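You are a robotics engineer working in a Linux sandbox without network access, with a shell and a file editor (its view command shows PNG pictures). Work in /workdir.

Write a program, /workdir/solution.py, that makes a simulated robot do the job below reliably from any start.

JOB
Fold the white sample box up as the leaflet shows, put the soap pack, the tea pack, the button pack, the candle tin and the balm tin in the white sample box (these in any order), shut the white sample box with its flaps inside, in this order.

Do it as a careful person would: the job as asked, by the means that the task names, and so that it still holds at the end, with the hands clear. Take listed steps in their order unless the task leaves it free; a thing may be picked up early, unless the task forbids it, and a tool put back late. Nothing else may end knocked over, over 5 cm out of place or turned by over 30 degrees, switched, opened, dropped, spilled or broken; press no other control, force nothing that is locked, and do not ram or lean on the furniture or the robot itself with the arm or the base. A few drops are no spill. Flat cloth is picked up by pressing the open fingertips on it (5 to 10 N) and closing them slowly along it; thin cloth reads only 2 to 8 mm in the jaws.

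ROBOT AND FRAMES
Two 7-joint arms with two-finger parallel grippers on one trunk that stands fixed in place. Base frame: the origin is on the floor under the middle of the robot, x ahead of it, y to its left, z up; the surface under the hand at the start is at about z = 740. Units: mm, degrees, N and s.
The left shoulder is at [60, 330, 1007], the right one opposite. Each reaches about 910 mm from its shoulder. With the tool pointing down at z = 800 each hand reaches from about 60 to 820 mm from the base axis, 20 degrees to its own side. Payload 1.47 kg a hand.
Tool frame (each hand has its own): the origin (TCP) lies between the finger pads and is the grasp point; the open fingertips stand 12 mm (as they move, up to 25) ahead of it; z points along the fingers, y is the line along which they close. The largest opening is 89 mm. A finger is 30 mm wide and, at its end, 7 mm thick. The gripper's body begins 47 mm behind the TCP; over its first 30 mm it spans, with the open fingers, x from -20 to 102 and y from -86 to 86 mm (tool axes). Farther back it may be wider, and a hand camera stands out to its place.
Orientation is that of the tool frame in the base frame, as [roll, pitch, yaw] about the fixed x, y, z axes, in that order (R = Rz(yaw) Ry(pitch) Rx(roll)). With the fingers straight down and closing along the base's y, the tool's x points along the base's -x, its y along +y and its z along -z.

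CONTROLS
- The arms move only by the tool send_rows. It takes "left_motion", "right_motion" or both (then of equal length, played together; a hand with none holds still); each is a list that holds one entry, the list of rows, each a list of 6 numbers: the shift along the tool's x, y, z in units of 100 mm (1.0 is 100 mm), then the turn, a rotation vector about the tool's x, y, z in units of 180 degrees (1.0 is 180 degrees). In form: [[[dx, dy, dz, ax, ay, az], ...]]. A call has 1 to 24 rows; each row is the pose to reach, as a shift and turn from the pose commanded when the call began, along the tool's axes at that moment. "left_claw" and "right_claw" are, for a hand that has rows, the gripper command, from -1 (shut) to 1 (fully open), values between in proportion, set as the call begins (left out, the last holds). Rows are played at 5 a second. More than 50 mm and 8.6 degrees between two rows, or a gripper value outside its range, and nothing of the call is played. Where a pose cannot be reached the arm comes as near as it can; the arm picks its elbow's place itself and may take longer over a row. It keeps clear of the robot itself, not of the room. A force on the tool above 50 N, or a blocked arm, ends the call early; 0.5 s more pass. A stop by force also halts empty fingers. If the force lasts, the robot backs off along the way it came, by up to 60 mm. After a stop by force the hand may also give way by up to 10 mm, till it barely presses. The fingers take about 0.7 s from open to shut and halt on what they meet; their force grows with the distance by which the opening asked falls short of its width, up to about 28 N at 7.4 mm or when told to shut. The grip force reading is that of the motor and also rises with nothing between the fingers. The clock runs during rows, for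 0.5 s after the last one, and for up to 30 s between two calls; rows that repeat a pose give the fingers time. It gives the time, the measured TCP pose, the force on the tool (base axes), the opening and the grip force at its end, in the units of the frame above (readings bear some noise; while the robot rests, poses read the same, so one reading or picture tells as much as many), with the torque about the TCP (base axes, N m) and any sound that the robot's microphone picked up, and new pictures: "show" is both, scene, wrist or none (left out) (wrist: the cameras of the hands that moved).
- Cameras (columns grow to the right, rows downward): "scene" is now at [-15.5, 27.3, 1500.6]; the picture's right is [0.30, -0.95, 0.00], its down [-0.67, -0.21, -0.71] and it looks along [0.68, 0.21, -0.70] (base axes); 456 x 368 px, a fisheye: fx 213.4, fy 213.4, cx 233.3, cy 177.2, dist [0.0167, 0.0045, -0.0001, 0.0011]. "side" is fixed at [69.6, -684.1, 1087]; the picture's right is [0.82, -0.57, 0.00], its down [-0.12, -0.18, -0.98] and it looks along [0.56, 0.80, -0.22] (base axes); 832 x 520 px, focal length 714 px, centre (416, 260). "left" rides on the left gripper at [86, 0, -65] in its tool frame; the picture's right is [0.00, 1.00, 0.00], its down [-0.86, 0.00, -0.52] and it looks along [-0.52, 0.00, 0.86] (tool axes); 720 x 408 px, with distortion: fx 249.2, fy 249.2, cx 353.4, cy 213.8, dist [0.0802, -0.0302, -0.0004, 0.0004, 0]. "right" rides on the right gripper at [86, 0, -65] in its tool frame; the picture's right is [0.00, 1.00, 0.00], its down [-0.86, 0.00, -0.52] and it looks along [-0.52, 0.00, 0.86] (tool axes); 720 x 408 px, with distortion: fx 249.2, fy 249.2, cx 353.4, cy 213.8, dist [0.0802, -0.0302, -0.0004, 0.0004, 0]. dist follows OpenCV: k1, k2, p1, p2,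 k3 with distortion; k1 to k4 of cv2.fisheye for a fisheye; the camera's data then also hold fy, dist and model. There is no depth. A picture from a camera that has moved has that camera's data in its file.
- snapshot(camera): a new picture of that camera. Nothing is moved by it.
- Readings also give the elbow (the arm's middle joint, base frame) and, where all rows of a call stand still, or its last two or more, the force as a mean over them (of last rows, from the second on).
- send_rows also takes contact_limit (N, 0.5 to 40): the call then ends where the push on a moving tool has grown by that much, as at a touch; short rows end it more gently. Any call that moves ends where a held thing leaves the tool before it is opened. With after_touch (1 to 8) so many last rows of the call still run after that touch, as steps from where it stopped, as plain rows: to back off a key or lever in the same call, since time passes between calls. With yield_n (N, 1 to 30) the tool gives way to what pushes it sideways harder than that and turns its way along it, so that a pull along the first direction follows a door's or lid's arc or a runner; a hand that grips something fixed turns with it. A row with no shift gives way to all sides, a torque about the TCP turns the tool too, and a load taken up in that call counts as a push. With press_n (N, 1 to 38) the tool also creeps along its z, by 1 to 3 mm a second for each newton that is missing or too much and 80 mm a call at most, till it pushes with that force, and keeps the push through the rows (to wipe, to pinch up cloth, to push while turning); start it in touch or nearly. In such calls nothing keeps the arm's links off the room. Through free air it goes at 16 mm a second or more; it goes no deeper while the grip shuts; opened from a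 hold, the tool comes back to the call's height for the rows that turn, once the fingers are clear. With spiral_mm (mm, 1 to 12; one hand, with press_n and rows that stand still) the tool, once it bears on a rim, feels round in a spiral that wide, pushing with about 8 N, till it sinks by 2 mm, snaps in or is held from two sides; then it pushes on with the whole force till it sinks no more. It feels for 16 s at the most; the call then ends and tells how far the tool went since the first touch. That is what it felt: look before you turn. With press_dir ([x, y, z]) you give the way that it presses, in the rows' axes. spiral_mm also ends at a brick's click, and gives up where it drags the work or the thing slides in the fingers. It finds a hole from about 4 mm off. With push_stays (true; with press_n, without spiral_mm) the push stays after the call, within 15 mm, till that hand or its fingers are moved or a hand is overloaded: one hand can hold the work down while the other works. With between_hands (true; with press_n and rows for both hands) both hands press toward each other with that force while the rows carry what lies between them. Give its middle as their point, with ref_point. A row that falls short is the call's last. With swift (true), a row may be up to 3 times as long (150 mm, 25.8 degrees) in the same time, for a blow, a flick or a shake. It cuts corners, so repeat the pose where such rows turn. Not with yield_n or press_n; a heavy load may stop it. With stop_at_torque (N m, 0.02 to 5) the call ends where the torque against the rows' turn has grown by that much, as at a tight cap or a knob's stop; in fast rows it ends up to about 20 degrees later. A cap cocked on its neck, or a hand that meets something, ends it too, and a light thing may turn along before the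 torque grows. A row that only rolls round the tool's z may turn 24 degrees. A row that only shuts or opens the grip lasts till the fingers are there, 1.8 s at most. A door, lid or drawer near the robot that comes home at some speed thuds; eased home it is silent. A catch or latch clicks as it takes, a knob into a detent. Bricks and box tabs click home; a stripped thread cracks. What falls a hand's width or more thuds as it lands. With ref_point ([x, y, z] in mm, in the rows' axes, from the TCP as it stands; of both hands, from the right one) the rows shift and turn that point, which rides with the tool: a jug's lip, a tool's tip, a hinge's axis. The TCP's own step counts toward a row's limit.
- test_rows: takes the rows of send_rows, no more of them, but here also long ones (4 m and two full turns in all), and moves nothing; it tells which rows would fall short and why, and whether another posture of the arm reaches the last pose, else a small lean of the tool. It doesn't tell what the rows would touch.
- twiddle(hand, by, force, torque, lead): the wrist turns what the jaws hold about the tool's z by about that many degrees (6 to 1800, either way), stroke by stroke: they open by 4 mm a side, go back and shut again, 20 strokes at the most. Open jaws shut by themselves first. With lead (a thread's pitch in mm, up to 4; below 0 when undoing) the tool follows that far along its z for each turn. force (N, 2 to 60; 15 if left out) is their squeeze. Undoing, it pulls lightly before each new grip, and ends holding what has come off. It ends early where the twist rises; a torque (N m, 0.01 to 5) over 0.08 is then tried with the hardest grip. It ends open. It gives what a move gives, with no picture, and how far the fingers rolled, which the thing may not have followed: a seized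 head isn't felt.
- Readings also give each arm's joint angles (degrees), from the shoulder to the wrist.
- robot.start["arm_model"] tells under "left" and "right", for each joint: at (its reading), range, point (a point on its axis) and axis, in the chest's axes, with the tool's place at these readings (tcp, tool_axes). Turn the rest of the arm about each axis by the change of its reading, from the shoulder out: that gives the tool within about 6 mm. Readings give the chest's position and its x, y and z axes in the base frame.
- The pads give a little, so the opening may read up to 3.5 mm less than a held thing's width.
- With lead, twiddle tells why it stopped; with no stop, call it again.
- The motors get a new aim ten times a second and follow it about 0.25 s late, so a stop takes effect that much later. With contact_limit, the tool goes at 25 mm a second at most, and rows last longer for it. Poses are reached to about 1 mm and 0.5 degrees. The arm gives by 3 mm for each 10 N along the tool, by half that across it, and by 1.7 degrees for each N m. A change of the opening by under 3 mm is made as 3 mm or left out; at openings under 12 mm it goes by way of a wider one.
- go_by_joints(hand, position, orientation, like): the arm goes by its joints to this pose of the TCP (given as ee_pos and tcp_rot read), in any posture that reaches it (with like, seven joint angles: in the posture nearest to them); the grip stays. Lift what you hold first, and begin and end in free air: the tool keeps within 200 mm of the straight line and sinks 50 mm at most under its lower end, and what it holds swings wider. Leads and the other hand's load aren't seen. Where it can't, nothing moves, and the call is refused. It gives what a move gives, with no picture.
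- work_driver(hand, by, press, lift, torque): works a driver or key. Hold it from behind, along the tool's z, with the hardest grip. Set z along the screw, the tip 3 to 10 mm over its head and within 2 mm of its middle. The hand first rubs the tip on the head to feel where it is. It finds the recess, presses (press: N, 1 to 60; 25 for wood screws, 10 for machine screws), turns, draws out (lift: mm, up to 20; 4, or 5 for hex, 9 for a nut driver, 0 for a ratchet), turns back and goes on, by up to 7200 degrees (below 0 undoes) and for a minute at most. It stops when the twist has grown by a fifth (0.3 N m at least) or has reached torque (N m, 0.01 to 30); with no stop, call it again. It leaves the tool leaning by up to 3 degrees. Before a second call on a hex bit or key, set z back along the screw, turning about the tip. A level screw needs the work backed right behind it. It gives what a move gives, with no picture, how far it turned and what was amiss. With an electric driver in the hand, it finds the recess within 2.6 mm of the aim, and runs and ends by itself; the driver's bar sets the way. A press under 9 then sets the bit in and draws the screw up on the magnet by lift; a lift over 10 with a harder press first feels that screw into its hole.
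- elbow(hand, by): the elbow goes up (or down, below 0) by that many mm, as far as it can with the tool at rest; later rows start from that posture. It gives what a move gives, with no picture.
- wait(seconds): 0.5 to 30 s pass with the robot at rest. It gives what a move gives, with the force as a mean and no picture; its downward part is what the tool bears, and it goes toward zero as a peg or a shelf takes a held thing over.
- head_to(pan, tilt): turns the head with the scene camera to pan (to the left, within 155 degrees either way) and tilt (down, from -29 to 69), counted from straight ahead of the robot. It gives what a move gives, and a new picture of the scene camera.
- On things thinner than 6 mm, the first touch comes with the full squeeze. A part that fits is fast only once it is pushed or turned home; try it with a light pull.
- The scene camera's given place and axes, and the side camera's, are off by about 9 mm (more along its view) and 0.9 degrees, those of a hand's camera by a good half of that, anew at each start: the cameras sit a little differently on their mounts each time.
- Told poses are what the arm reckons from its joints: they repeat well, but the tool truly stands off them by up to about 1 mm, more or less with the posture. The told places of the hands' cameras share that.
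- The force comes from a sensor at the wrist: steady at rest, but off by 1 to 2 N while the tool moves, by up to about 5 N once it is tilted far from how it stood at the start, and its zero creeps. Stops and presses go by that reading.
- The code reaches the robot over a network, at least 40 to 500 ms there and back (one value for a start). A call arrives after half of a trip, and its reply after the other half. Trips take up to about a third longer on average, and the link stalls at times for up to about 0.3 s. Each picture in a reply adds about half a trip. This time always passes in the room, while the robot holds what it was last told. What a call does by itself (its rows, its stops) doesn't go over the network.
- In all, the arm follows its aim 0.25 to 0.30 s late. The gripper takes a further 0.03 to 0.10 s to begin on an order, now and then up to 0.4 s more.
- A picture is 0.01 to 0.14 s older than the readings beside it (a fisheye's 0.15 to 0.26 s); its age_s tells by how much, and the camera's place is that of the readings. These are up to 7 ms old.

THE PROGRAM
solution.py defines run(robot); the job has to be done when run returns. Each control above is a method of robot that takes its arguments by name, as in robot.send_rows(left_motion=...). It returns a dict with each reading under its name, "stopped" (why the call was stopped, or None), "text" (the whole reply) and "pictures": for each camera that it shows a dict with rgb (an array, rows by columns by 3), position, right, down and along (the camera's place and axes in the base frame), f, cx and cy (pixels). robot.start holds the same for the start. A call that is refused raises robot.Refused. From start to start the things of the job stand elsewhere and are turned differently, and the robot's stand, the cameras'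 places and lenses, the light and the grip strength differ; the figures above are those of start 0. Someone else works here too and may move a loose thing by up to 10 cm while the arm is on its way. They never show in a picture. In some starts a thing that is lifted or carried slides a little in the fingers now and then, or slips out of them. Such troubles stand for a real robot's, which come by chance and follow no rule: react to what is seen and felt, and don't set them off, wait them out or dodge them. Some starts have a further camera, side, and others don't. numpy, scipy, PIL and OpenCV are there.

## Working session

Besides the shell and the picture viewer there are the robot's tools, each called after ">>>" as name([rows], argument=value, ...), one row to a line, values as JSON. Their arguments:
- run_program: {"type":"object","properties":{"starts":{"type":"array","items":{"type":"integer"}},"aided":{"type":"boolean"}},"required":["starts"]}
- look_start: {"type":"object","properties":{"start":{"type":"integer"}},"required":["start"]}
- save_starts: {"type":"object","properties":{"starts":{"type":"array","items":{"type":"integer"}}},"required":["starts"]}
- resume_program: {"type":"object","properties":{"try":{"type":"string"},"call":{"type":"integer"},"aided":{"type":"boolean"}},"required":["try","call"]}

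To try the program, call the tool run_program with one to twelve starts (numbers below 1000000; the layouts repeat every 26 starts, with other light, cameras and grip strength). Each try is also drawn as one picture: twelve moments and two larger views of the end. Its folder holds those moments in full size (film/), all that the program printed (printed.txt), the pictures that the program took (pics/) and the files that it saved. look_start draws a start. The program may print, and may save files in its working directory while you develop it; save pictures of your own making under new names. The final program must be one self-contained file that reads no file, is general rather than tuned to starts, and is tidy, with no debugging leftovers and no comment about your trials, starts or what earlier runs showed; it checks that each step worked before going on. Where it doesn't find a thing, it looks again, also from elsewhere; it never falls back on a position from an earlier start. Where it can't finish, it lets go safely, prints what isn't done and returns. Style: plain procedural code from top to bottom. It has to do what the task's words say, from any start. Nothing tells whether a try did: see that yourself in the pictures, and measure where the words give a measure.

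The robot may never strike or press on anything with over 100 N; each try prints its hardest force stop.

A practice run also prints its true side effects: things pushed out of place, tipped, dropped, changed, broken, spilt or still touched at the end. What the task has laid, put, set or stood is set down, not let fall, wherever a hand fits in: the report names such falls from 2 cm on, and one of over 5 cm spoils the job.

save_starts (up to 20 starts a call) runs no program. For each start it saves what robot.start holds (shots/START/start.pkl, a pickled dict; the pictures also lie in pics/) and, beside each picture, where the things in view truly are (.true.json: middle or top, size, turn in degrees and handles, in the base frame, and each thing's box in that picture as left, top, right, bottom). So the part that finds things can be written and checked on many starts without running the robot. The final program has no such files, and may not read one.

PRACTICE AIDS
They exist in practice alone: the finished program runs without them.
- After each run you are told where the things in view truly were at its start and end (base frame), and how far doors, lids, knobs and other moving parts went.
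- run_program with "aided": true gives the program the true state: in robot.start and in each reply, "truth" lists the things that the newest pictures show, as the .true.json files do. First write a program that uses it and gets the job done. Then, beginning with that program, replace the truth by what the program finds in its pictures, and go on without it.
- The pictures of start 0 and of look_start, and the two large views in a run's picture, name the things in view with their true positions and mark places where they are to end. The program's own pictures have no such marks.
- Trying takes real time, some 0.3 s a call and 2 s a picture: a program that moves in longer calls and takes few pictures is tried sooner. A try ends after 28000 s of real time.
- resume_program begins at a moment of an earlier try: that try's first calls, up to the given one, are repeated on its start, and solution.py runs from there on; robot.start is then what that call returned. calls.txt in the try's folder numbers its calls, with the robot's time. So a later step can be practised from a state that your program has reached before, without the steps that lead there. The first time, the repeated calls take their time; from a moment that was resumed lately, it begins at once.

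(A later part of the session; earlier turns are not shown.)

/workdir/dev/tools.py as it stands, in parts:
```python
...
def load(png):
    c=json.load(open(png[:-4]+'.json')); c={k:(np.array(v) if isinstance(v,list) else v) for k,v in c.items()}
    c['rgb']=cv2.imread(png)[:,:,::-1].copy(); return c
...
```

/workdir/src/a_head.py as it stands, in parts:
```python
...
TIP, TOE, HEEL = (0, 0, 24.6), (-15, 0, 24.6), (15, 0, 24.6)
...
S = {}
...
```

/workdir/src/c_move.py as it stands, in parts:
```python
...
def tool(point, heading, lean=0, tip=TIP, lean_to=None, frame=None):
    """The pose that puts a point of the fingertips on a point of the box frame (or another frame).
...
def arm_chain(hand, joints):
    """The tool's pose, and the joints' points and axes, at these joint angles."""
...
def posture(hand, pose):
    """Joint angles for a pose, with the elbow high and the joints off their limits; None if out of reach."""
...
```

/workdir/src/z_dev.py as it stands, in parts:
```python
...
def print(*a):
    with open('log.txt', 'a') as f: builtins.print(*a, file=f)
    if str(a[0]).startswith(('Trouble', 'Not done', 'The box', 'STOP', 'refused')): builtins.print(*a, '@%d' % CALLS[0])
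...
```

```bash
cd /workdir; cat src/f_pack.py; cat src/z_dev.py; cat src/build.py; cat dev/ed.py dev/mont.py
```

```text
# ---------------------------------------------------------------- packing and shutting

def lies_in_box(name):
    """Look into the tray, from another side too if need be. Tells whether the thing lies there."""
    for x in (0, 80, -80):
        move(R, tool((x, -20, 150), -90), jaws=0)
        where, share = fit_thing(look(R)[0], name, placed([*THINGS[name]['place'], 0], S['box']))
        trace_thing(name, where, share)  #T
        if share > 0.25 and in_tray(where):
            S['things'][name] = where
            return True
    return False


def clear_of_walls(name):
    """Whether a thing in the tray leaves room for the lid's wings and flap."""
    x, y, _ = in_box_frame(placed(thing_corners(name), S['things'][name])).T
    return np.abs(x).max() < 81 and y.min() > -64


def put_in(name):
    x, y = THINGS[name]['place']
    wanted = -THINGS[name]['lies']
    for _ in range(6):
        if choose_grasp(name, wanted)[0] < 0 and not in_tray(S['things'][name]):
            set_aside(name)
        grasp = pick_up(name, wanted)
        if grasp:
            _, heading, _, width = grasp
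            square = S['box'][2] + wanted

            def held(x, y, lift, heading=square):
                return grasp_pose(placed((x, y, 0), S['box']), heading, 0, width, lift)

            lay = in_box_frame(S['things'][name])[:2]
            if lay[1] < -130:
                way = [held(*(lay + (x, -135)) / 2, 30, (heading + square) / 2), held(x, -135, 30), held(x, -125, 66)]
            else:
                way = [held(*lay, 66, heading), held(*(lay + (x, y)) / 2, 66, (heading + square) / 2)]
            if not move(R, *way, held(x, y, 66), held(x, y, 30), step=30) and still_held(R, width):
                set_down(R, held(x, y, CARD), width)
                rise(R, 75, step=20)
                look_into_box()
                if lies_in_box(name) and clear_of_walls(name):
                    return
        rise(R, 100)
        locate(name)
    raise Trouble(f'the {name} could not be put in')


def part_packs():
    """Open the fingers between the first two packs, to make room for the third."""
    move(R, tool((-1, -23, 90), -90), tool((-1, -23, 28), -90), jaws=0)
    if not move(R, tool((-1, -23, 14.5), -90), contact_limit=3):
        for width in (18, 30, 41, 52):
            move(R, *[tool((-1, -23, 14.5), -90, tip=open_tip(width))] * 2, jaws=width)
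        set_jaws(R, 35)
    rise(R, 90)


def pack():
    look_into_box()
    for name in THINGS:
        if not in_tray(S['things'][name]):
            if name == 'button pack':
                part_packs()
            put_in(name)
    for name in THINGS:
        if not lies_in_box(name):
            locate(name)
            if not in_tray(S['things'][name]):
                put_in(name)
                look_into_box()


def on_lid(angle, radius=75, lean=0):
    """The pose in which the left fingertips' edge bears on the lid, bent over by angle from the upright back wall."""
    turn, shift = panel_frames({'back': 90, 'lid': angle})['lid']
    return tool(turn @ (0, PANELS['lid'][1][1] + radius, 0) + shift, 90, lean, TOE)


def tucking(angle, radius):
    """The pose in which the right fingertips' edge holds the flap bent in under the lid, which stands at angle."""
    turn, shift = panel_frames({'back': 90, 'lid': angle, 'flap': 107})['flap']
    return tool(turn @ (0, PANELS['flap'][1][1] + radius, 0) + shift, -90, 18, TOE)


def shut():
    """Push the lid over with the left hand; the right one steadies the tray, and then tucks the flap in."""
    def in_front(y, height):
        return tool((0, y, height), -90, 18, TOE)

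    move(R, in_front(-66, 100), in_front(-66, 68), jaws=0)
    move(R, in_front(-66, 50), contact_limit=2)
    pin(R, 8)
    move(L, tool((0, 320, 130), 90, 20, TOE), on_panel('back', 195, 25, 35), jaws=0)
    push_back_wall(np.linspace(30, 95, 9))
    move(L, on_lid(15, 115, 25), step=10)
    if move(L, on_lid(30, 100, 15), on_lid(42, 85, 8), on_lid(52), step=8, contact_limit=10):
        raise Trouble('a wing of the lid does not go in')
    trace_hands('lid 52', L, R, snap=L)  #T
    move(R, in_front(-75, 72), in_front(-100, 84), step=10)
    move(L, on_lid(58), on_lid(65), step=5)
    trace_hands('lid 65', L, R, snap=L)  #T
    move(R, tucking(65, 31), step=6)
    trace_hands('pushed', L, R, snap=L)  #T
    if move_hands({L: [on_lid(70), on_lid(75)], R: [tucking(70, 28), tucking(75, 21)]}, step=4, contact_limit=8):
        raise Trouble("the lid's flap does not go in")
    trace_hands('lid 75', L, R, snap=L)  #T
    move(R, in_front(-90, 78), in_front(-160, 110), step=15)
    S['folds'].update({'back': 90, 'lid': 90, 'flap': 88})
    for seconds in (20, 30):
        move(L, on_lid(77), on_lid(84), on_lid(92), step=5)
        trace_hands('down', L, snap=L)  #T
        pressing = act('wait', seconds=seconds)['left_force'][2]
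        rise(L, 150, step=15)
        act('wait', seconds=10)
        angle = seen_fold(look(L, R), 'lid', [90, 82, 70, 55, 40])
        if angle == 90 and pressing < 20:
            stand_by(L)
            stand_by(R)
            trace_box(S['box'], len(look(L, R)))  #T
            return
        if angle < 80:
            S['folds'].update({'back': 70, 'lid': 50})
            break
    raise Trouble('the lid would not stay shut')


# ---------------------------------------------------------------- the job

def look_round():
    stand_by(L)
    stand_by(R)
    feel_table()
    pics = look(L, R)
    S['box'] = search_box(pics + look('scene'), {}, range(-180, 180, 4))
    pics = measure_box(L, R) + look('scene')
    survey_table(pics)
    S['work'] = max(470, S['near'] + 170)
    survey_things(pics)
    trace('table', S['table'], S['near'], S['right'])  #T


def tray_to_the_right():
    shift_tray((S['work'], -125, 0))


def let_go():
    """Set down what a hand still holds, open the jaws and lift both hands clear."""
    for hand in (R, L):
        S['aim'].pop(hand, None)
        try:
            if opening(hand) > 25 and S['last'][hand + '_finger_force'] > 8:
                move(hand, shifted(aim(hand), -UP * fingertip(hand)[2]), contact_limit=3)
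            set_jaws(hand, opening(hand) + 12)
            rise(hand, 200, step=20)
        except (Trouble, S['robot'].Refused):
            pass


def start_afresh():
    stand_by(R)
    stand_by(L)
    if S['things']:
        measure_box(L, R)


STEPS = [(look_round, 'finding the box and the five things'),
         (clear_the_ground, 'making room for folding'),
         (bring_blank, 'laying the blank within reach'),
         (calibrate, 'measuring the blank'),
         (fold_sides, 'folding the sides up'),
         (fold_ears, 'folding the ears in'),
         (square_sides, 'squaring the sides'),
         (fold_front, 'rolling the front wall over the ears'),
         (tray_to_the_right, 'making room for the lid'),
         (fold_lid_flaps, "folding the lid's wings and flap"),
         (raise_back, 'raising the back wall'),
         (pack, 'packing the five things'),
         (shut, 'shutting the box')]


def run(robot):
    S.update(robot=robot, last=robot.start, table=740.0, box=np.zeros(3), folds={}, firm=[], things={}, aim={},
             clicks=0, mount={camera: np.zeros(6) for camera in (L, R, 'scene')})
    for number, (step, _) in dev_steps(enumerate(STEPS)):
        dev_stage(step)  #T
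        for attempt in range(2):
            try:
                if attempt:
                    start_afresh()
                step()
                break
            except (Trouble, robot.Refused) as trouble:
                print('Trouble:', trouble)
                let_go()
        else:
            print('Not done:', ', '.join(words for _, words in STEPS[number:]))
            return
    dev_stage(None)  #T
    print('The box is folded, packed and shut.')

import pickle, base64, time
np.set_printoptions(precision=1, suppress=True, linewidth=200)
import builtins
def print(*a):
    with open('log.txt', 'a') as f: builtins.print(*a, file=f)
    if str(a[0]).startswith(('Trouble', 'Not done', 'The box', 'STOP', 'refused')): builtins.print(*a, '@%d' % CALLS[0])
PRE = 'white sample box'
SHORT = {'left side':'LS','right side':'RS','left front ear':'LF','right front ear':'RF','left back ear':'LB','right back ear':'RB','front wall':'FW','wall top':'WT','inner wall':'IW','back wall':'BW','lid':'LID','left lid wing':'LW','right lid wing':'RW','lid flap':'FL'}
TRUTH = {}; SHOWN = {}; CALLS = [0]
def truth_of(r):
    t = r.get('truth') or []
    if isinstance(t, dict): t = t.get('things', [])
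    return {x['name']: x for x in t}
class Counted:
    def __init__(self, robot): self.r = robot; self.start = robot.start; self.Refused = robot.Refused
    def __getattr__(self, name):
        def f(**kw):
            r = getattr(self.r, name)(**kw); CALLS[0] += 1
            if name == 'snapshot': TRUTH.update(truth_of(r))
            for l in r.get('text', '').split('\n'):
                if l.startswith('heard'): print('  >>', l, '@%d' % CALLS[0])
            return r
        return f
def angles():
    out = []
    for k, v in SHORT.items():
        if PRE+' '+k in TRUTH:
            a = TRUTH[PRE+' '+k]['now']
            if abs(a-SHOWN.get(v, 0)) > 1.2: out.append('%s=%.0f' % (v, a)); SHOWN[v] = a
    return ' '.join(out)
def fine(*keys):
    return ' '.join('%s=%.0f' % (v, TRUTH[PRE+' '+k]['now']) for k, v in SHORT.items() if v in keys and PRE+' '+k in TRUTH)
FINE = True
def trace(*a): print(*[round(float(x), 2) if isinstance(x, (float, np.floating)) else x for x in a])
def trace_stop(why):
    if 'as was asked' not in why: print('STOP @%d' % CALLS[0], why[:110])
def trace_miss(hand, length, angle, options):
    if 'press_n' not in options and (length > 4 or angle > 3 or 'out of reach' in S['last']['text']):
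        print('miss @%d' % CALLS[0], hand, round(length, 1), round(angle, 1), np.array(S['last'][hand+'_joint angles']).round(), [l[:160] for l in S['last']['text'].split('\n') if 'out of reach' in l])
def trace_gap(rows):
    n = len(next(iter(rows.values()))); best = 1e9
    for i in range(n):
        P = [rows[h][i] if h in rows else reading(h) for h in (L, R)]
        A, B = ([p - t[:, 2]*d for d in (60, 120, 180, 240)] for p, t in P)
        best = min(best, min(np.linalg.norm(a-b) for a in A for b in B))
    if best < 125: print('gap %.0f @%d' % (best, CALLS[0]+1))
def trace_box(where, share):
    b = TRUTH.get(PRE)
    print('box', where, '%.2f' % share, '' if not b else 'err %s' % (np.r_[where[:2]-b['centre'][:2], wrapped(where[2]-b['yaw'])]), angles(), '@%d' % CALLS[0])
def trace_thing(name, where, share, *more):
    t = TRUTH.get(name)
    print(name[:6], where, '%.2f' % share, '' if not t or where is None else 'err %s' % np.r_[where[:2]-t['centre'][:2], wrapped(where[2]-t['yaw'], 180)*('pack' in name)], *[round(m) if not isinstance(m, str) else m for m in more], '@%d' % CALLS[0])
def trace_hands(label, *hands, snap=None):
    if snap and AIDED[0]: S['robot'].snapshot(camera=snap)
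    print(' ', label, ' '.join('%s %s F%s' % (h[0], fingertip(h), force(h).round()) for h in hands), angles() if snap else '')
AIDED = [False]
def dev_steps(steps):
    AIDED[0] = 'truth' in S['robot'].start
    S['robot'] = Counted(S['robot'])
    steps = list(steps); names = [s[1][0].__name__ for s in steps]
    if RESUME:
        state = pickle.loads(base64.b64decode(RESUME)); CALLS[0] = state.pop('calls')
        if 'arm_model' not in S['robot'].start: S['robot'].start = dict(S['robot'].start, arm_model=state['arm_model'])
        i = names.index(state.pop('stage')); S.update(state)
    else: i = 0
    return steps[i:names.index(UNTIL)+1 if UNTIL else None]
def dev_stage(step):
    name = step.__name__ if step else 'end'
    print('==', name, '@%d' % CALLS[0], 't=%.0f' % S['last']['time_s'], 'cpu %.0f' % time.process_time())
    state = {k: v for k, v in S.items() if k not in ('robot', 'last')}
    state.update(stage=name, calls=CALLS[0], arm_model=S['robot'].start['arm_model'])
    pickle.dump(state, open('stage_%s.pkl' % name, 'wb'))
"""build.py [final | resume=RUN:stage] [until=stage]"""
import sys, base64, pickle, glob, re
args = dict(a.split('=') if '=' in a else (a, 1) for a in sys.argv[1:])
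src = ''.join(open('/workdir/src/'+f).read() for f in ('a_head.py', 'b_see.py', 'c_move.py', 'd_things.py', 'e_fold.py', 'f_pack.py'))
if 'final' in args:
    src = ''.join(l for l in src.splitlines(True) if not l.rstrip().endswith('#T')).replace('dev_steps(enumerate(STEPS))', 'enumerate(STEPS)')
else:
    blob = None
    if 'resume' in args:
        run, stage = args['resume'].split(':')
        path = glob.glob('/workdir/runs/%s*/**/stage_%s.pkl' % (run, stage), recursive=True)[0]
        st = pickle.load(open(path, 'rb')); st['stage'] = args.get('at', st['stage']); blob = base64.b64encode(pickle.dumps(st)).decode()
        print('try', path.split('/')[3], 'call', st['calls'])
    src += open('/workdir/src/z_dev.py').read() + 'RESUME = %r\nUNTIL = %r\n' % (blob, args.get('until'))
    if 'extra' in args: src += open('/workdir/dev/'+args['extra']).read()
compile(src, 'solution.py', 'exec')
open('/workdir/solution.py', 'w').write(src)
def sub(p, old, new):
    p='/workdir/src/'+p
    s=open(p).read(); assert s.count(old)==1,(p,old,s.count(old)); open(p,'w').write(s.replace(old,new))
def func(p, name, new):
    """replace a top-level function"""
    import re
    p='/workdir/src/'+p; s=open(p).read()
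    m=re.search(r'^def %s\(.*?(?=^\S|\Z)'%name, s.replace('\0',''), re.S|re.M)
    i=s.index('def %s('%name); m2=re.search(r'\n\n\n(?=\S)', s[i:]); j=i+m2.start() if m2 else len(s.rstrip('\n'))
    open(p,'w').write(s[:i]+new.strip('\n')+s[j:])
import sys; sys.path.insert(0,'/workdir/dev')
from tools import *
import glob
run=sys.argv[1]; names=sys.argv[2:]; ims=[]
for n in names:
    f=glob.glob('/workdir/runs/%s*/pics/%s*.png'%(run,n))[0]; im=np.ascontiguousarray(bright(cv2.imread(f)[:,:,::-1]))
    im=cv2.resize(im,(540,306),interpolation=cv2.INTER_AREA); cv2.putText(im,f.split('/')[-1][:-4],(3,14),0,0.5,(255,255,0),1); ims.append(im)
while len(ims)%3 and len(ims)>2: ims.append(ims[0]*0)
save('m',np.vstack([np.hstack(ims[i:i+3]) for i in range(0,len(ims),3)]))
```

```bash
cd /workdir/runs; for s in 5 17 18 19 21 4 10 22; do echo "#### $s"; sed -n '/== square_sides/,/== tray_to/p' 056_start$s/log.txt | cut -c1-190 | head -22; done
```

```text
#### 5
== square_sides @279 t=558 cpu 22
box [452.1  12.5  -4.9] 1.00 err [ 0.1 -1.5  0.1]  @285
== fold_front @285 t=569 cpu 22
  scoop r [   0.4 -192.3   13. ] F[ -0. -14.   2.] l [ 0.5 34.1  7.3] F[-2.  2. 29.] 
  up r [ -0.3 -91.3  86.9] F[-1. -1.  0.] l [ 1.  34.4  7.4] F[-2.  2. 29.] WT=10
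  bent r [  0.  -48.1  56.2] F[-0. -0. -0.] l [ 1.  34.4  7.4] F[-2.  2. 29.] 
box [451.9  18.3  -4.9] 0.87 err [-0.1  0.3  0.1] IW=2 @306
  scoop r [  -0.3 -172.6   17.7] F[-1. -3.  0.] l [-0.1 30.9  7.5] F[-4. -2. 29.] 
box [450.4  45.   -4.8] 0.82 err [ 0.4 -0.   0.2] WT=12 IW=5 @320
  scoop r [   0.6 -169.7   17.6] F[-0. -3.  0.] l [-0.3 31.   7.3] F[-4. -2. 29.] 
box [448.4  73.3  -4.8] 0.82 err [ 0.4 -0.7  0.2]  @334
Trouble: the front wall would not roll over and lock
box [448.8  73.1  -4.7] 0.90 err [ 0.8 -0.9  0.3]  @344
  scoop r [   0.8 -170.3   17.7] F[-0. -4.  0.] l [-1.  31.   7.4] F[-2. -1. 29.] 
box [446.3 102.   -4.8] 0.75 err [0.3 0.  0.2]  @358
  scoop r [  -0.  -168.8   18.7] F[ 0. -3.  0.] l [ 0.1 30.1  7.4] F[-2. -0. 29.] 
box [443.  132.1  -4.8] 0.85 err [0.  0.1 0.2]  @372
  scoop r [  -0.3 -169.3   18.8] F[-0. -4.  0.] l [ 0.4 30.1  7.4] F[-2. -1. 29.] 
box [440.3 161.8  -4.7] 0.84 err [ 0.3 -0.2  0.3]  @386
Trouble: the front wall would not roll over and lock
Not done: rolling the front wall over the ears, making room for the lid, folding the lid's wings and flap, raising the back wall, packing the five things, shutting the box
#### 17
== square_sides @232 t=462 cpu 18
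box [459.9  23.3  -1.8] 0.99 err [-1.1 -1.7  0.2]  @238
== fold_front @238 t=473 cpu 18
  scoop r [   0.6 -193.1   13.2] F[  1. -14.   2.] l [ 1.2 34.   6.6] F[-3.  2. 30.] 
  up r [  0.5 -90.1  88.1] F[ 1. -0.  0.] l [ 1.7 34.6  6.8] F[-3.  3. 30.] 
  bent r [  0.1 -47.3  56.8] F[ 1. -0.  0.] l [ 1.7 34.5  6.8] F[-3.  3. 30.] 
box [458.8  29.   -2. ] 0.93 err [-1.2 -0.   0. ] IW=10 @259
  scoop r [   0.2 -172.9   17.9] F[ 1. -3.  0.] l [-0.6 31.6  6.7] F[-3. -1. 29.] 
box [456.5  55.1  -1.6] 0.89 err [-1.5  0.1  0.4] WT=3 IW=13 @273
  scoop r [   0.3 -170.2   18.9] F[ 1. -3.  0.] l [-0.7 31.8  6.6] F[-4. -2. 29.] 
box [452.8  83.2  -1.7] 0.90 err [-1.2 -0.8  0.3]  @287
Trouble: the front wall would not roll over and lock
box [454.1  82.6  -1.4] 0.90 err [ 0.1 -1.4  0.6]  @297
  scoop r [  -0.1 -170.8   18.1] F[ 2. -3. -0.] l [ 0.8 31.1  7.5] F[-2. -0. 29.] 
box [449.6 110.8  -1.4] 0.83 err [-0.4 -1.2  0.6]  @311
  scoop r [   0.2 -169.9   18.9] F[ 2. -3. -0.] l [-0.  31.4  7.5] F[-2.  1. 30.] 
box [444.2 138.7  -1.3] 0.90 err [-0.8 -0.3 -0.3]  @325
  scoop r [  -0.4 -170.2   18.6] F[ 1. -3. -0.] l [ 0.3 31.2  7.4] F[-2.  0. 30.] 
box [440.  168.7  -1.1] 0.85 err [-1.  -1.3 -0.1]  @339
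Trouble: the front wall would not roll over and lock
Not done: rolling the front wall over the ears, making room for the lid, folding the lid's wings and flap, raising the back wall, packing the five things, shutting the box
#### 18
== square_sides @199 t=450 cpu 14
box [465.   24.7  -2. ] 1.00 err [ 0.  -1.3  0. ]  @205
== fold_front @205 t=462 cpu 14
  scoop r [   1.2 -192.9   12.8] F[ -0. -14.   3.] l [ 1.6 33.7  8.2] F[-3.  2. 31.] 
  up r [ -0.2 -90.1  87.1] F[-0.  0.  0.] l [ 1.8 34.1  8.2] F[-3.  2. 30.] WT=2
  bent r [ -0.4 -47.5  56. ] F[-0.  0.  0.] l [ 1.9 34.   8.2] F[-3.  3. 31.] 
box [464.1  29.6  -2.4] 0.85 err [-0.9 -0.4  0.6] IW=10 @226
  scoop r [   0.3 -168.7   19.9] F[ 0. -2.  0.] l [-0.2 31.6  8. ] F[-3. -2. 28.] 
box [461.   58.5  -2.4] 0.61 err [-1.  -0.5 -0.4] WT=4 IW=12 @240
  scoop r [  -0.2 -168.5   18.7] F[-0. -2.  0.] l [-0.7 31.1  8.1] F[-5. -2. 29.] 
box [460.1  88.8  -2.2] 0.80 err [-0.9 -0.2 -0.2]  @254
Trouble: the front wall would not roll over and lock
box [460.6  88.3  -2.1] 0.89 err [-0.4 -0.7 -0.1]  @264
  scoop r [   0.9 -168.5   19.1] F[-0. -2.  0.] l [ 0.7 31.1  7.1] F[-1.  0. 28.] 
box [455.6 118.7  -1.8] 0.85 err [-1.4 -0.3  0.2]  @278
  scoop r [   0.4 -168.4   19.4] F[-0. -2. -0.] l [ 0.2 31.1  7.2] F[-1. -1. 28.] 
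lost [451.8 147.1  -1.1] 0.58
box [452.5 148.4  -0.9] 0.84 err [-0.5  0.4  0.1]  @292
  scoop r [   0.4 -169.2   18.9] F[-1. -2.  0.] l [ 0.2 31.1  7.1] F[-3.  0. 29.] 
box [449.5 176.8  -0.1] 0.80 err [-1.5 -0.2 -0.1]  @306
Trouble: the front wall would not roll over and lock
Not done: rolling the front wall over the ears, making room for the lid, folding the lid's wings and flap, raising the back wall, packing the five things, shutting the box
#### 19
== square_sides @241 t=508 cpu 19
box [457.8  22.3  -2.9] 0.99 err [-0.2 -0.7  0.1]  @247
== fold_front @247 t=520 cpu 19
  scoop r [   1.9 -190.5   17.5] F[ -2. -15.   5.] l [ 1.5 33.7  7.2] F[-2.  2. 30.] 
  up r [ -1.1 -90.5  88.4] F[-1.  0.  1.] l [ 1.6 33.9  7.2] F[-2.  2. 29.] 
  bent r [  0.1 -47.6  56.2] F[-1.  0.  1.] l [ 1.6 33.9  7.2] F[-2.  2. 29.] 
box [457.   27.5  -2.7] 0.90 err [0.  0.5 0.3] IW=8 @268
  scoop r [   0.2 -172.3   22.2] F[-1. -3.  1.] l [-0.5 32.   7.1] F[-3. -1. 30.] 
box [453.   54.9  -2.7] 0.91 err [ 0.  -0.1  0.3] WT=3 IW=11 @282
  scoop r [   0.  -169.8   19.6] F[-1. -3.  1.] l [-0.1 30.7  7.5] F[-2. -2. 29.] 
box [451.6  84.1  -2.6] 0.89 err [-0.4  0.1  0.4]  @296
Trouble: the front wall would not roll over and lock
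box [451.7  83.6  -2.5] 0.89 err [-0.3 -0.4  0.5]  @306
  scoop r [   0.7 -168.7   21.3] F[-1. -2.  1.] l [ 1.2 31.1  6.9] F[-0. -1. 28.] 
box [447.6 114.   -2.3] 0.91 err [-0.4 -0.  -0.3]  @320
  scoop r [  -0.2 -168.9   21.9] F[-1. -3.  1.] l [ 0.2 31.2  7. ] F[-0.  0. 28.] 
box [442.9 143.8  -2.3] 0.60 err [-1.1 -0.2 -0.3]  @334
  scoop r [   0.2 -169.3   21.6] F[-1. -2.  1.] l [-0.2 31.2  6.7] F[-0. -1. 29.] 
box [437.5 173.4  -2.4] 0.91 err [-0.5 -0.6 -0.4]  @348
Trouble: the front wall would not roll over and lock
Not done: rolling the front wall over the ears, making room for the lid, folding the lid's wings and flap, raising the back wall, packing the five things, shutting the box
#### 21
== square_sides @221 t=408 cpu 16
box [453.9  29.2  -2.7] 0.99 err [-0.1 -1.8  0.3]  @227
== fold_front @227 t=418 cpu 16
  scoop r [   1.  -192.8   12.9] F[ -1. -14.   3.] l [ 0.7 33.7  7.7] F[-3.  2. 29.] 
  up r [ -0.3 -90.8  86.9] F[-0. -0.  0.] l [ 0.9 34.   7.7] F[-3.  2. 30.] 
  bent r [ -0.1 -47.2  56.3] F[-0. -0.  0.] l [ 1.  33.9  7.7] F[-3.  2. 29.] 
box [452.9  34.4  -3. ] 0.86 err [-0.1 -0.6  0. ] IW=11 @248
  scoop r [   0.1 -171.8   19.1] F[-1. -3.  1.] l [-0.6 31.7  7.8] F[-5. -1. 29.] 
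box [449.9  60.2  -2.9] 0.79 err [-0.1 -0.8  0.1] WT=3 IW=14 @262
  scoop r [  -0.  -168.6   19.4] F[-0. -3.  0.] l [-0.5 31.6  7.9] F[-4. -1. 30.] 
box [447.7  89.   -3. ] 0.84 err [-0.3 -1.   0. ]  @276
Trouble: the front wall would not roll over and lock
box [448.1  88.5  -2.8] 0.91 err [ 0.1 -1.5  0.2]  @286
  scoop r [  -0.1 -168.7   19.2] F[-1. -3.  0.] l [-0.7 30.2  7.6] F[-1. -1. 29.] 
lost [442.5  85.   -2.5] 0.33
box [444.  119.3  -2.7] 0.86 err [-0.  -0.7  0.3]  @300
  scoop r [  -0.6 -169.1   19.4] F[-1. -3.  0.] l [-0.1 31.4  7.6] F[-3. -0. 30.] 
lost [441.1 112.6  -2. ] 0.3
box [441.9 147.9  -2.3] 0.85 err [-0.1 -1.1 -0.3]  @314
  scoop r [  -0.  -168.6   20.4] F[-1. -3.  0.] l [-0.1 30.9  7.4] F[-2. -1. 30.] 
lost [436.9 142.9  -1.9] 0.33
box [438.7 177.1  -1.8] 0.86 err [ 0.7 -0.9  0.2]  @328
#### 4
== square_sides @205 t=471 cpu 13
box [466.2  20.4  -6.5] 1.00 err [ 0.2 -0.6  0.5]  @211
== fold_front @211 t=483 cpu 13
  scoop r [   0.6 -191.3   14.8] F[ -1. -14.   4.] l [ 1.9 34.2  7.7] F[-2.  2. 29.] 
  up r [ -0.2 -90.4  88.9] F[ 0. -1.  2.] l [ 2.1 34.5  7.7] F[-2.  2. 29.] FW=72 WT=11 IW=26
  bent r [  0.4 -46.7  61. ] F[-3. -4. 12.] l [ 2.1 34.5  7.7] F[-2.  2. 29.] RS=88 LF=90 RF=91 FW=90 WT=60
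  roll 54 r [  0.  -55.7  48.7] F[0. 0. 3.] 
  roll 50 r [  0.2 -54.9  40.4] F[-1. -1.  4.] RF=93 WT=73 IW=30
  roll 46 r [  0.2 -56.8  32. ] F[-0.  1.  3.] RS=89 WT=89
  roll 40 r [  0.4 -59.3  26.5] F[-0.  1.  4.] RF=90 FW=89 WT=97 IW=36
  roll 30 r [  0.2 -62.8  21. ] F[0. 2. 4.] IW=55
  roll 22 r [ -0.1 -63.7  20.2] F[1. 9. 1.] IW=63
gap 125 @241
  drawn 19.6 r [  0.6 -73.8  22.2] F[-1. -0.  2.] LS=90 WT=87 IW=77
  drawn 18.1 r [  0.5 -73.9  25.3] F[-0.  0.  1.] WT=82 IW=85
  drawn 14.1 r [  0.  -72.9  31.7] F[-0.  0.  1.] WT=73 IW=100
  drawn 11.2 r [ -0.8 -73.3  35.3] F[-0.  0. -0.] WT=70 IW=107
  pinched 9.7 r [  0.6 -73.   10.2] F[-0.  0.  1.] WT=77 IW=103
  >> heard: click, click @258
  top r [ -0.3 -72.5  57.4] F[-0. -0.  1.] 
  pressed 2 r [ -0.2 -74.6  55.7] F[-3.  2. 28.] WT=92 IW=88
miss @262 right 5.0 0.1 [-81. -34. 111. 123.  42.  52.  12.] []
#### 10
== square_sides @205 t=412 cpu 14
box [461.6  26.4   0.7] 1.00 err [ 0.6 -1.6 -0.3]  @211
== fold_front @211 t=423 cpu 14
  scoop r [   1.4 -191.8   12.7] F[ -0. -13.   2.] l [-0.1 34.2  7.3] F[-3.  2. 30.] 
  up r [ -1.1 -90.8  88.5] F[ 0. -2.  1.] l [-0.  34.5  7.3] F[-3.  2. 30.] FW=74 WT=23 IW=8
  bent r [  0.  -46.9  59.2] F[-1. -3.  6.] l [ 0.  34.5  7.3] F[-2.  2. 30.] LS=88 LF=90 RF=94 FW=90 WT=73 IW=12
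  roll 54 r [ -0.5 -55.5  48.7] F[-0. -1.  2.] IW=9
  roll 51 r [ -0.5 -54.6  40.9] F[ 0. -1.  3.] LF=91 WT=87 IW=10
  roll 46 r [ -0.  -55.5  34.1] F[-0. -1.  4.] LS=90 LF=90 RF=92 WT=98 IW=15
  roll 41 r [  0.  -58.7  27.7] F[0. 1. 4.] IW=33
  roll 30 r [  0.1 -62.3  20.9] F[-0.  2.  3.] RF=91 IW=54
  roll 22 r [ -0.4 -63.6  20.9] F[1. 7. 1.] FW=89 IW=63
  drawn 19.5 r [ -0.5 -73.7  22.8] F[ 1. -1.  0.] RS=90 RF=90 WT=87 IW=77
  drawn 17.7 r [  0.9 -72.4  26.3] F[ 0.  0. -1.] WT=80 IW=87
  drawn 16.1 r [ -0.1 -73.9  31.1] F[ 0. -1. -1.] WT=77 IW=92
  drawn 12.7 r [ -0.2 -72.4  35. ] F[ 0. -0. -1.] WT=71 IW=104 LID=2
  pinched 9.3 r [  0.4 -73.    9.4] F[ 0. -0. -1.] IW=110 LID=-0
  >> heard: click, click @258
  top r [ -0.7 -72.4  56.6] F[ 0. -1. -0.] 
  pressed 2 r [  0.3 -73.4  55.2] F[-3.  1. 30.] WT=92 IW=87
box [459.5  20.3   0.3] 1.00 err [ 0.5 -0.7  0.3]  @265
== tray_to_the_right @265 t=507 cpu 15
#### 22
== square_sides @225 t=486 cpu 15
box [469.9  17.5  -0.7] 0.76 err [-0.1 -1.5  0.3]  @231
== fold_front @231 t=499 cpu 15
  scoop r [  -0.  -180.2   14.2] F[ 1. -4. -1.] l [-0.  32.5  6.7] F[-5.  1. 30.] 
  up r [  0.7 -92.4  88.6] F[ 0. -1.  0.] l [ 0.2 32.6  6.7] F[-5.  1. 30.] FW=82 WT=7 IW=6
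  bent r [  1.3 -47.8  59.1] F[-0. -2.  5.] l [ 0.2 32.6  6.7] F[-4.  1. 30.] LF=90 RF=92 FW=90 WT=74 IW=11
  roll 54 r [ -0.3 -55.5  49.6] F[ 2. -0.  2.] IW=7
  roll 51 r [ -0.7 -53.8  40.7] F[-0. -1.  2.] WT=88 IW=10
  roll 46 r [  0.2 -56.1  34.6] F[-1. -0.  4.] LS=90 RF=90 FW=89 WT=97 IW=15
  roll 40 r [  0.3 -58.8  28.8] F[-1.  0.  5.] IW=31
  roll 30 r [  0.6 -62.3  23.4] F[-0.  2.  4.] IW=50
  roll 22 r [  0.4 -65.1  22. ] F[0. 3. 4.] IW=62
  drawn 19.2 r [ -0.1 -72.5  23.3] F[ 0. -0.  1.] RS=90 WT=87 IW=77
  drawn 17.3 r [  0.1 -73.7  26.4] F[ 0. -0.  0.] WT=80 IW=87
  drawn 16.0 r [  0.1 -73.6  31.2] F[ 1. -0. -0.] WT=77 IW=92
  drawn 13.6 r [  0.2 -72.4  34.7] F[ 0. -0.  0.] WT=72 IW=101 LID=1
  pinched 9.1 r [  0.1 -73.6  10.1] F[ 1.  0. -0.] IW=109 LID=-0
  >> heard: click, click @278
  top r [  0.4 -72.6  57.3] F[ 1. -0. -0.] 
  pressed 2 r [  0.7 -73.7  55.3] F[-2.  2. 30.] WT=91 IW=88
box [464.6  11.5  -1. ] 0.99 err [-0.4  0.5 -0. ]  @285
== tray_to_the_right @285 t=594 cpu 16
```

```bash
cd /workdir/runs; for s in 4 10 5; do echo "#### $s"; grep -n -B3 -A6 'Trouble: the left' 056_start$s/log.txt | cut -c1-260; done; echo "#### 22"; sed -n '/== tray_to/,$p' 056_start22/log.txt | grep -v '^[a-z]* *[a-z]* \[.*err.*@[0-9]*$' | cut -c1-200 | head -60; grep '^box' 056_start22/log.txt | tail -22 | cut -c1-150
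```

```text
#### 4
84-== fold_lid_flaps @274 t=599 cpu 14
85-  lifted l [-121.2  215.3   35.7] F[-9.  0.  4.] r [ 56.6 214.    3.5] F[ 2.  6. 28.] 
86-miss @284 left 12.4 0.3 [  52.    8.  -16.  141.    4.   32. -147.] ['left hand out of reach, approached as far as the arm can: row 10 (row 10: the arm would meet the other arm; short by 4.0 mm and 0.0 degrees)']
87:Trouble: the left hand cannot get where it has to
88-miss @286 right 9.9 2.0 [-97. -35. 120.  94.  51.  66.  10.] []
89-box [ 481.1 -129.7   -7.5] 0.84 err [ 0.1 -0.7  0.5]  @294
90-  lifted l [-72.6 214.3  35.6] F[-3. -1.  0.] r [ 52.3 215.8   2.7] F[ 3. -2. 29.] 
91-gap 124 @304
92-gap 122 @305
93-  over l [-67.7 214.5  19.8] F[-3. -1.  2.] r [ 52.3 215.8   2.7] F[ 3. -2. 29.] LW=150
#### 10
84-miss @284 left 7.1 0.4 [  53.    8.  -17.  140.    4.   31. -148.] ['left hand out of reach, approached as far as the arm can: row 12 (row 12: the arm would meet the other arm; short by 7.0 mm and 0.0 degrees)']
85-gap 121 @285
86-miss @285 left 15.5 0.4 [  53.    8.  -17.  140.    4.   31. -148.] ['left hand out of reach, approached as far as the arm can: row 2 (row 2: the arm would meet the other arm; short by 5.0 mm and 0.0 degrees)']
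87:Trouble: the left hand cannot get where it has to
88-miss @287 right 9.9 1.9 [-104.  -30.  132.   95.   43.   61.   13.] []
89-box [ 480.8 -131.    -6.8] 0.85 err [ 0.8 -0.   0.2]  @295
90-  lifted l [-69.6 214.5  35.6] F[-2.  0.  1.] r [ 52.5 215.2   2.8] F[ 1. -3. 31.] 
91-gap 124 @305
92-gap 122 @306
93-  over l [-67.6 215.   20.1] F[-2.  0.  2.] r [ 52.5 215.3   2.8] F[ 1. -3. 31.] LW=150
#### 5
37-lost [295.1 -26.8  -1.7] 0.56
38-box [291.6 -41.1   0. ] 0.72 err [-1.4 -5.1  1. ]  @142
39-miss @144 left 162.0 61.8 [ -84. -116.   49.  135.   81.  136.  176.] ['left hand out of reach, approached as far as the arm can: row 3 (row 3: joint 2, 7 at its end (1 is at the shoulder); short by 5.0 mm and 2.0 degrees)']
40:Trouble: the left hand cannot get where it has to
41-box [292.5 -40.9   0.2] 0.69 err [-0.5 -4.9  1.2]  @154
42-box [436.2  18.7  -2.5] 0.89 err [ 1.2  9.7 -0.5]  @164
43-box [466.8  20.5  -3.8] 0.75 err [ 1.8  8.5 -0.8]  @171
44-== calibrate @171 t=296 cpu 17
45-box [464.7  11.9  -3.2] 1.00 err [-0.3 -0.1 -0.2]  @188
46-mounts [-0.9 -4.   3.4  0.1  0.4 -0.6] [-0.   4.2 -3.9 -0.3 -0.1 -0.5]
#### 22
== tray_to_the_right @285 t=594 cpu 16
== fold_lid_flaps @294 t=609 cpu 16
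  lifted l [-119.6  214.7   36.9] F[-9.  2.  5.] r [ 56.  213.8   2.9] F[ 3.  5. 28.] 
miss @304 left 3.7 0.3 [  52.    9.  -17.  140.    6.   32. -149.] ['left hand out of reach, approached as far as the arm can: row 12 (row 12: the arm would meet the other arm; short by 4.0 mm and 0.0
gap 125 @305
miss @305 left 8.5 0.3 [  52.    9.  -17.  140.    6.   32. -149.] ['left hand out of reach, approached as far as the arm can: row 2 (row 2: the arm would meet the other arm; short by 5.0 mm and 0.0 d
  over l [-70.  215.1  24.6] F[-1.  1.  3.] r [ 55.9 213.8   2.9] F[ 3.  4. 28.] LW=137
gap 125 @308
miss @308 left 9.2 0.4 [  55.    0.  -15.  148.    1.   32. -141.] []
miss @309 right 4.4 0.2 [-107.  -36.  138.   99.   50.   52.    8.] []
  seen ('wing', -1) [    0. -1451. -4224.]
  lifted r [118.5 212.6  38.4] F[ 6. -1.  2.] l [-53.7 214.    2.2] F[-2.  4. 32.] 
gap 124 @320
  over r [ 69.1 214.1  19.8] F[ 3. -1.  2.] l [-53.7 213.9   2.2] F[-2.  4. 32.] RW=149
gap 125 @323
miss @324 left 4.2 0.1 [ 112.  -30.  -86.  143.  -24.   34. -136.] []
  seen ('wing', 1) [    0. -1362. -3558.]
  lifted l [  0.2 308.7  37. ] F[-0.  5.  2.] r [  2.4 150.6   6.8] F[-5. -1. 33.] 
  over l [ -0.2 261.   25.1] F[0. 1. 2.] r [  2.5 150.6   6.8] F[-5. -1. 33.] FL=138
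miss @342 right 7.4 0.2 [-78. -36. 108. 119.  64.  56.  85.] []
  seen flap [    0. -2474. -7037.]
== raise_back @344 t=741 cpu 18
gap 122 @351
  lifted 3.2 l [  0.3 167.9 180.1] F[ 3. -0. -1.] r [  1.  -22.2   7.9] F[1. 0. 9.] 
gap 122 @353
  seen back [     0.  -4842.  -5995. -12085.]
back 16
  upright l [ -0.5  79.  168.5] F[-0.  0. -1.] r [  0.8 -22.1   7.8] F[-0. -0. 10.] 
  seen back [    0.  -501.  -192.  -584. -1309. -2824. -5582.]
back 42
== pack @367 t=805 cpu 18
held 40.0
  set down 1.17 [ 0.9 -0.7  0.5]
held 43.2
  set down 0.94 [ 0.7 -0.5  1.1]
held 35.5
  set down 0.49 [ 0.9 -0.2 -0.2]
held 44.8
  set down 0.24 [ 0.6 -0.3  0.9]
held 44.8
  set down 1.14 [ 0.7 -0.2  1. ]
== shut @474 t=985 cpu 22
Trouble: a wing of the lid does not go in
Trouble: a wing of the lid does not go in
Not done: shutting the box
box [483.4  16.4   1.1] 0.96 err [-0.6 -0.6  0.1]  @134
box [483.1  17.    1.2] 1.00 err [-0.9 -0.   0.2]  @140
box [479.7  18.9   0.6] 0.94 err [ 0.7 -0.1 -0.4] RS=86 RF=-11 RB=-11 @155
box [474.5  17.6  -0.2] 0.92 err [-0.5 -0.4 -0.2] LS=88 LF=-16 LB=-16 @170
box [474.1  15.2  -0.3] 0.84 err [ 0.1 -1.8 -0.3] RB=89 @186
box [473.5  14.5  -0.4] 0.69 err [-0.5 -1.5 -0.4] LB=91 @199
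box [471.3  16.6  -0.1] 0.71 err [-0.7 -1.4 -0.1] LF=89 @212
box [470.6  17.6  -0.2] 0.71 err [-1.4 -1.4 -0.2] RF=88 @225
box [469.9  17.5  -0.7] 0.76 err [-0.1 -1.5  0.3]  @231
box [464.6  11.5  -1. ] 0.99 err [-0.4  0.5 -0. ]  @285
box [ 469.4 -125.    -0.1] 1.00 err [-0.6  0.  -0.1]  @294
box [ 466.5 -130.4   -0.5] 0.98 err [-1.5 -1.4 -0.5] LW=81 @311
box [ 461.4 -130.9   -0.6] 0.93 err [-1.6 -0.9  0.4] RW=89 @326
box [ 465.3 -136.7    0.3] 0.92 err [-0.7 -1.7  0.3] FL=82 @344
box [ 465.7 -137.8    0.4] 0.89 err [-1.3 -0.8 -0.6] WT=90 @367
box [ 465.8 -137.8    0.4] 0.90 err [-1.2 -0.8 -0.6]  @370
box [ 466.5 -137.1    0.4] 0.87 err [-1.5 -1.1 -0.6]  @386
box [ 466.6 -137.1    0.6] 0.91 err [-1.4 -1.1 -0.4]  @403
box [ 469.6 -137.1    0.7] 0.86 err [ 0.6 -1.1 -0.3]  @428
box [ 469.4 -136.7    0.7] 0.89 err [ 0.4 -0.7 -0.3]  @445
box [ 467.4 -137.     0.5] 0.87 err [-1.6 -1.  -0.5]  @462
box [ 468.8 -164.6    0.2] 0.99 err [-0.2 -0.6  0.2] IW=89 @492
```

```bash
cd /workdir; cat dev/off.py | head -40; cat > dev/t6.py <<'E'
import sys, pickle, numpy as np
src=''.join(open('/workdir/src/'+f).read() for f in ('a_head.py','b_see.py','c_move.py','d_things.py','e_fold.py','f_pack.py'))
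exec(src)
np.set_printoptions(precision=0,suppress=True,linewidth=200)
st=pickle.load(open('/workdir/shots/10/start.pkl','rb'))
class Rb: start=st
S.update(robot=Rb,last=st,table=740.,box=np.array([470,-125,0.]))
def seg(a,b): return np.linspace(a,b,30)
def show(jl,jr):
    P={}
    for h,j in ((L,jl),(R,jr)):
        pose,pts,ax=arm_chain(h,j); P[h]=[pts[1],pts[3],pts[5],pose[0]]
        print(h,np.array(j),[p-[0,0,740] for p in P[h]])
    for i,n in enumerate(('upper','fore','hand')):
        print(n,[round(np.linalg.norm(seg(P[L][i],P[L][i+1])[:,None]-seg(P[R][k],P[R][k+1])[None],axis=-1).min()) for k in range(3)])
if __name__=='__main__':
    show([53,8,-17,140,4,31,-148],[-104,-30,132,95,43,61,13])
    for ll,rl,rto in ((0,18,-90),(12,18,-90),(12,18,-45),(15,18,-60)):
        pl=tool((-68,215,20),180,ll,TOE,lean_to=90); pr=tool((52,215,3),0,rl,lean_to=rto)
        print(ll,rl,rto); show(posture(L,pl),posture(R,pr))
E
python3 dev/t6.py
```

```text
import sys; sys.path.insert(0,'/workdir'); sys.path.insert(0,'/workdir/dev')
import solution as s, numpy as np, json, glob, pickle, cv2
from tools import load, save, bright
S=s.S
def state(run,stage):
    S.update(pickle.load(open(glob.glob('/workdir/runs/%s*/stage_%s.pkl'%(run,stage))[0],'rb')))
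def pic(run,name):
    f=glob.glob('/workdir/runs/%s*/pics/%s*.png'%(run,name))[0]
    return s.sorted_colours(load(f), f[:-4].split('_')[-1])
def overlay(p,where=None,folds=None):
    im=np.ascontiguousarray(bright(p['rgb'])); fr=s.panel_frames(S['folds'] if folds is None else folds)
    for n in s.PANELS:
        px=s.project(p,s.placed(s.panel_corners(n,fr),S['box'] if where is None else where))
        cv2.polylines(im,[np.round(px*8).astype(np.int32)],True,(255,0,0),1,shift=3)
    return im
def classes(p): return (np.dstack([p['card'],np.maximum(p['table']*.6,p['card']),p['card']])*255).astype('uint8')
left [  53    8  -17  140    4   31 -148] [array([ 60., 330., 267.]), array([127., 267., 550.]), array([333., 128., 302.]), array([403.,  85.,  58.])]
right [-104  -30  132   95   43   61   13] [array([  60., -330.,  267.]), array([ 141., -168.,  503.]), array([446., -12., 428.]), array([518.,  79., 197.])]
upper [438, 403, 441]
fore [382, 219, 176]
hand [407, 219, 150]
0 18 -90
left [   3.    9.   32.  142.  -10.   30. -136.] [array([ 60., 330., 267.]), array([150., 297., 549.]), array([332., 142., 291.]), array([387.,  90.,  45.])]
right [ 31.  38.   9. 103.  18.  30.  23.] [array([  60., -330.,  267.]), array([ 246., -209.,  466.]), array([452., -22., 252.]), array([522.,  82.,  26.])]
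upper [522, 490, 507]
fore [401, 207, 207]
hand [402, 183, 127]
12 18 -90
left [ -43.   20.   70.  148.  -22.   21. -135.] [array([ 60., 330., 267.]), array([178., 374., 537.]), array([334., 199., 274.]), array([387.,  95.,  44.])]
right [ 31.  38.   9. 103.  18.  30.  23.] [array([  60., -330.,  267.]), array([ 246., -209.,  466.]), array([452., -22., 252.]), array([522.,  82.,  26.])]
upper [578, 514, 519]
fore [460, 252, 249]
hand [460, 213, 128]
12 18 -45
left [ -43.   20.   70.  148.  -22.   21. -135.] [array([ 60., 330., 267.]), array([178., 374., 537.]), array([334., 199., 274.]), array([387.,  95.,  44.])]
right [31. 47.  7. 84. 16. 54. 26.] [array([  60., -330.,  267.]), array([ 270., -197.,  431.]), array([514.,  -3., 269.]), array([527.,  85.,  26.])]
upper [570, 529, 547]
fore [431, 271, 266]
hand [431, 241, 140]
15 18 -60
left [ -49.   25.   73.  149.  -29.   20. -132.] [array([ 60., 330., 267.]), array([188., 399., 527.]), array([336., 215., 267.]), array([387.,  96.,  44.])]
right [30. 43.  8. 91. 18. 45. 23.] [array([  60., -330.,  267.]), array([ 262., -203.,  445.]), array([494., -13., 264.]), array([526.,  83.,  26.])]
upper [586, 533, 544]
fore [461, 278, 270]
hand [460, 240, 138]
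```

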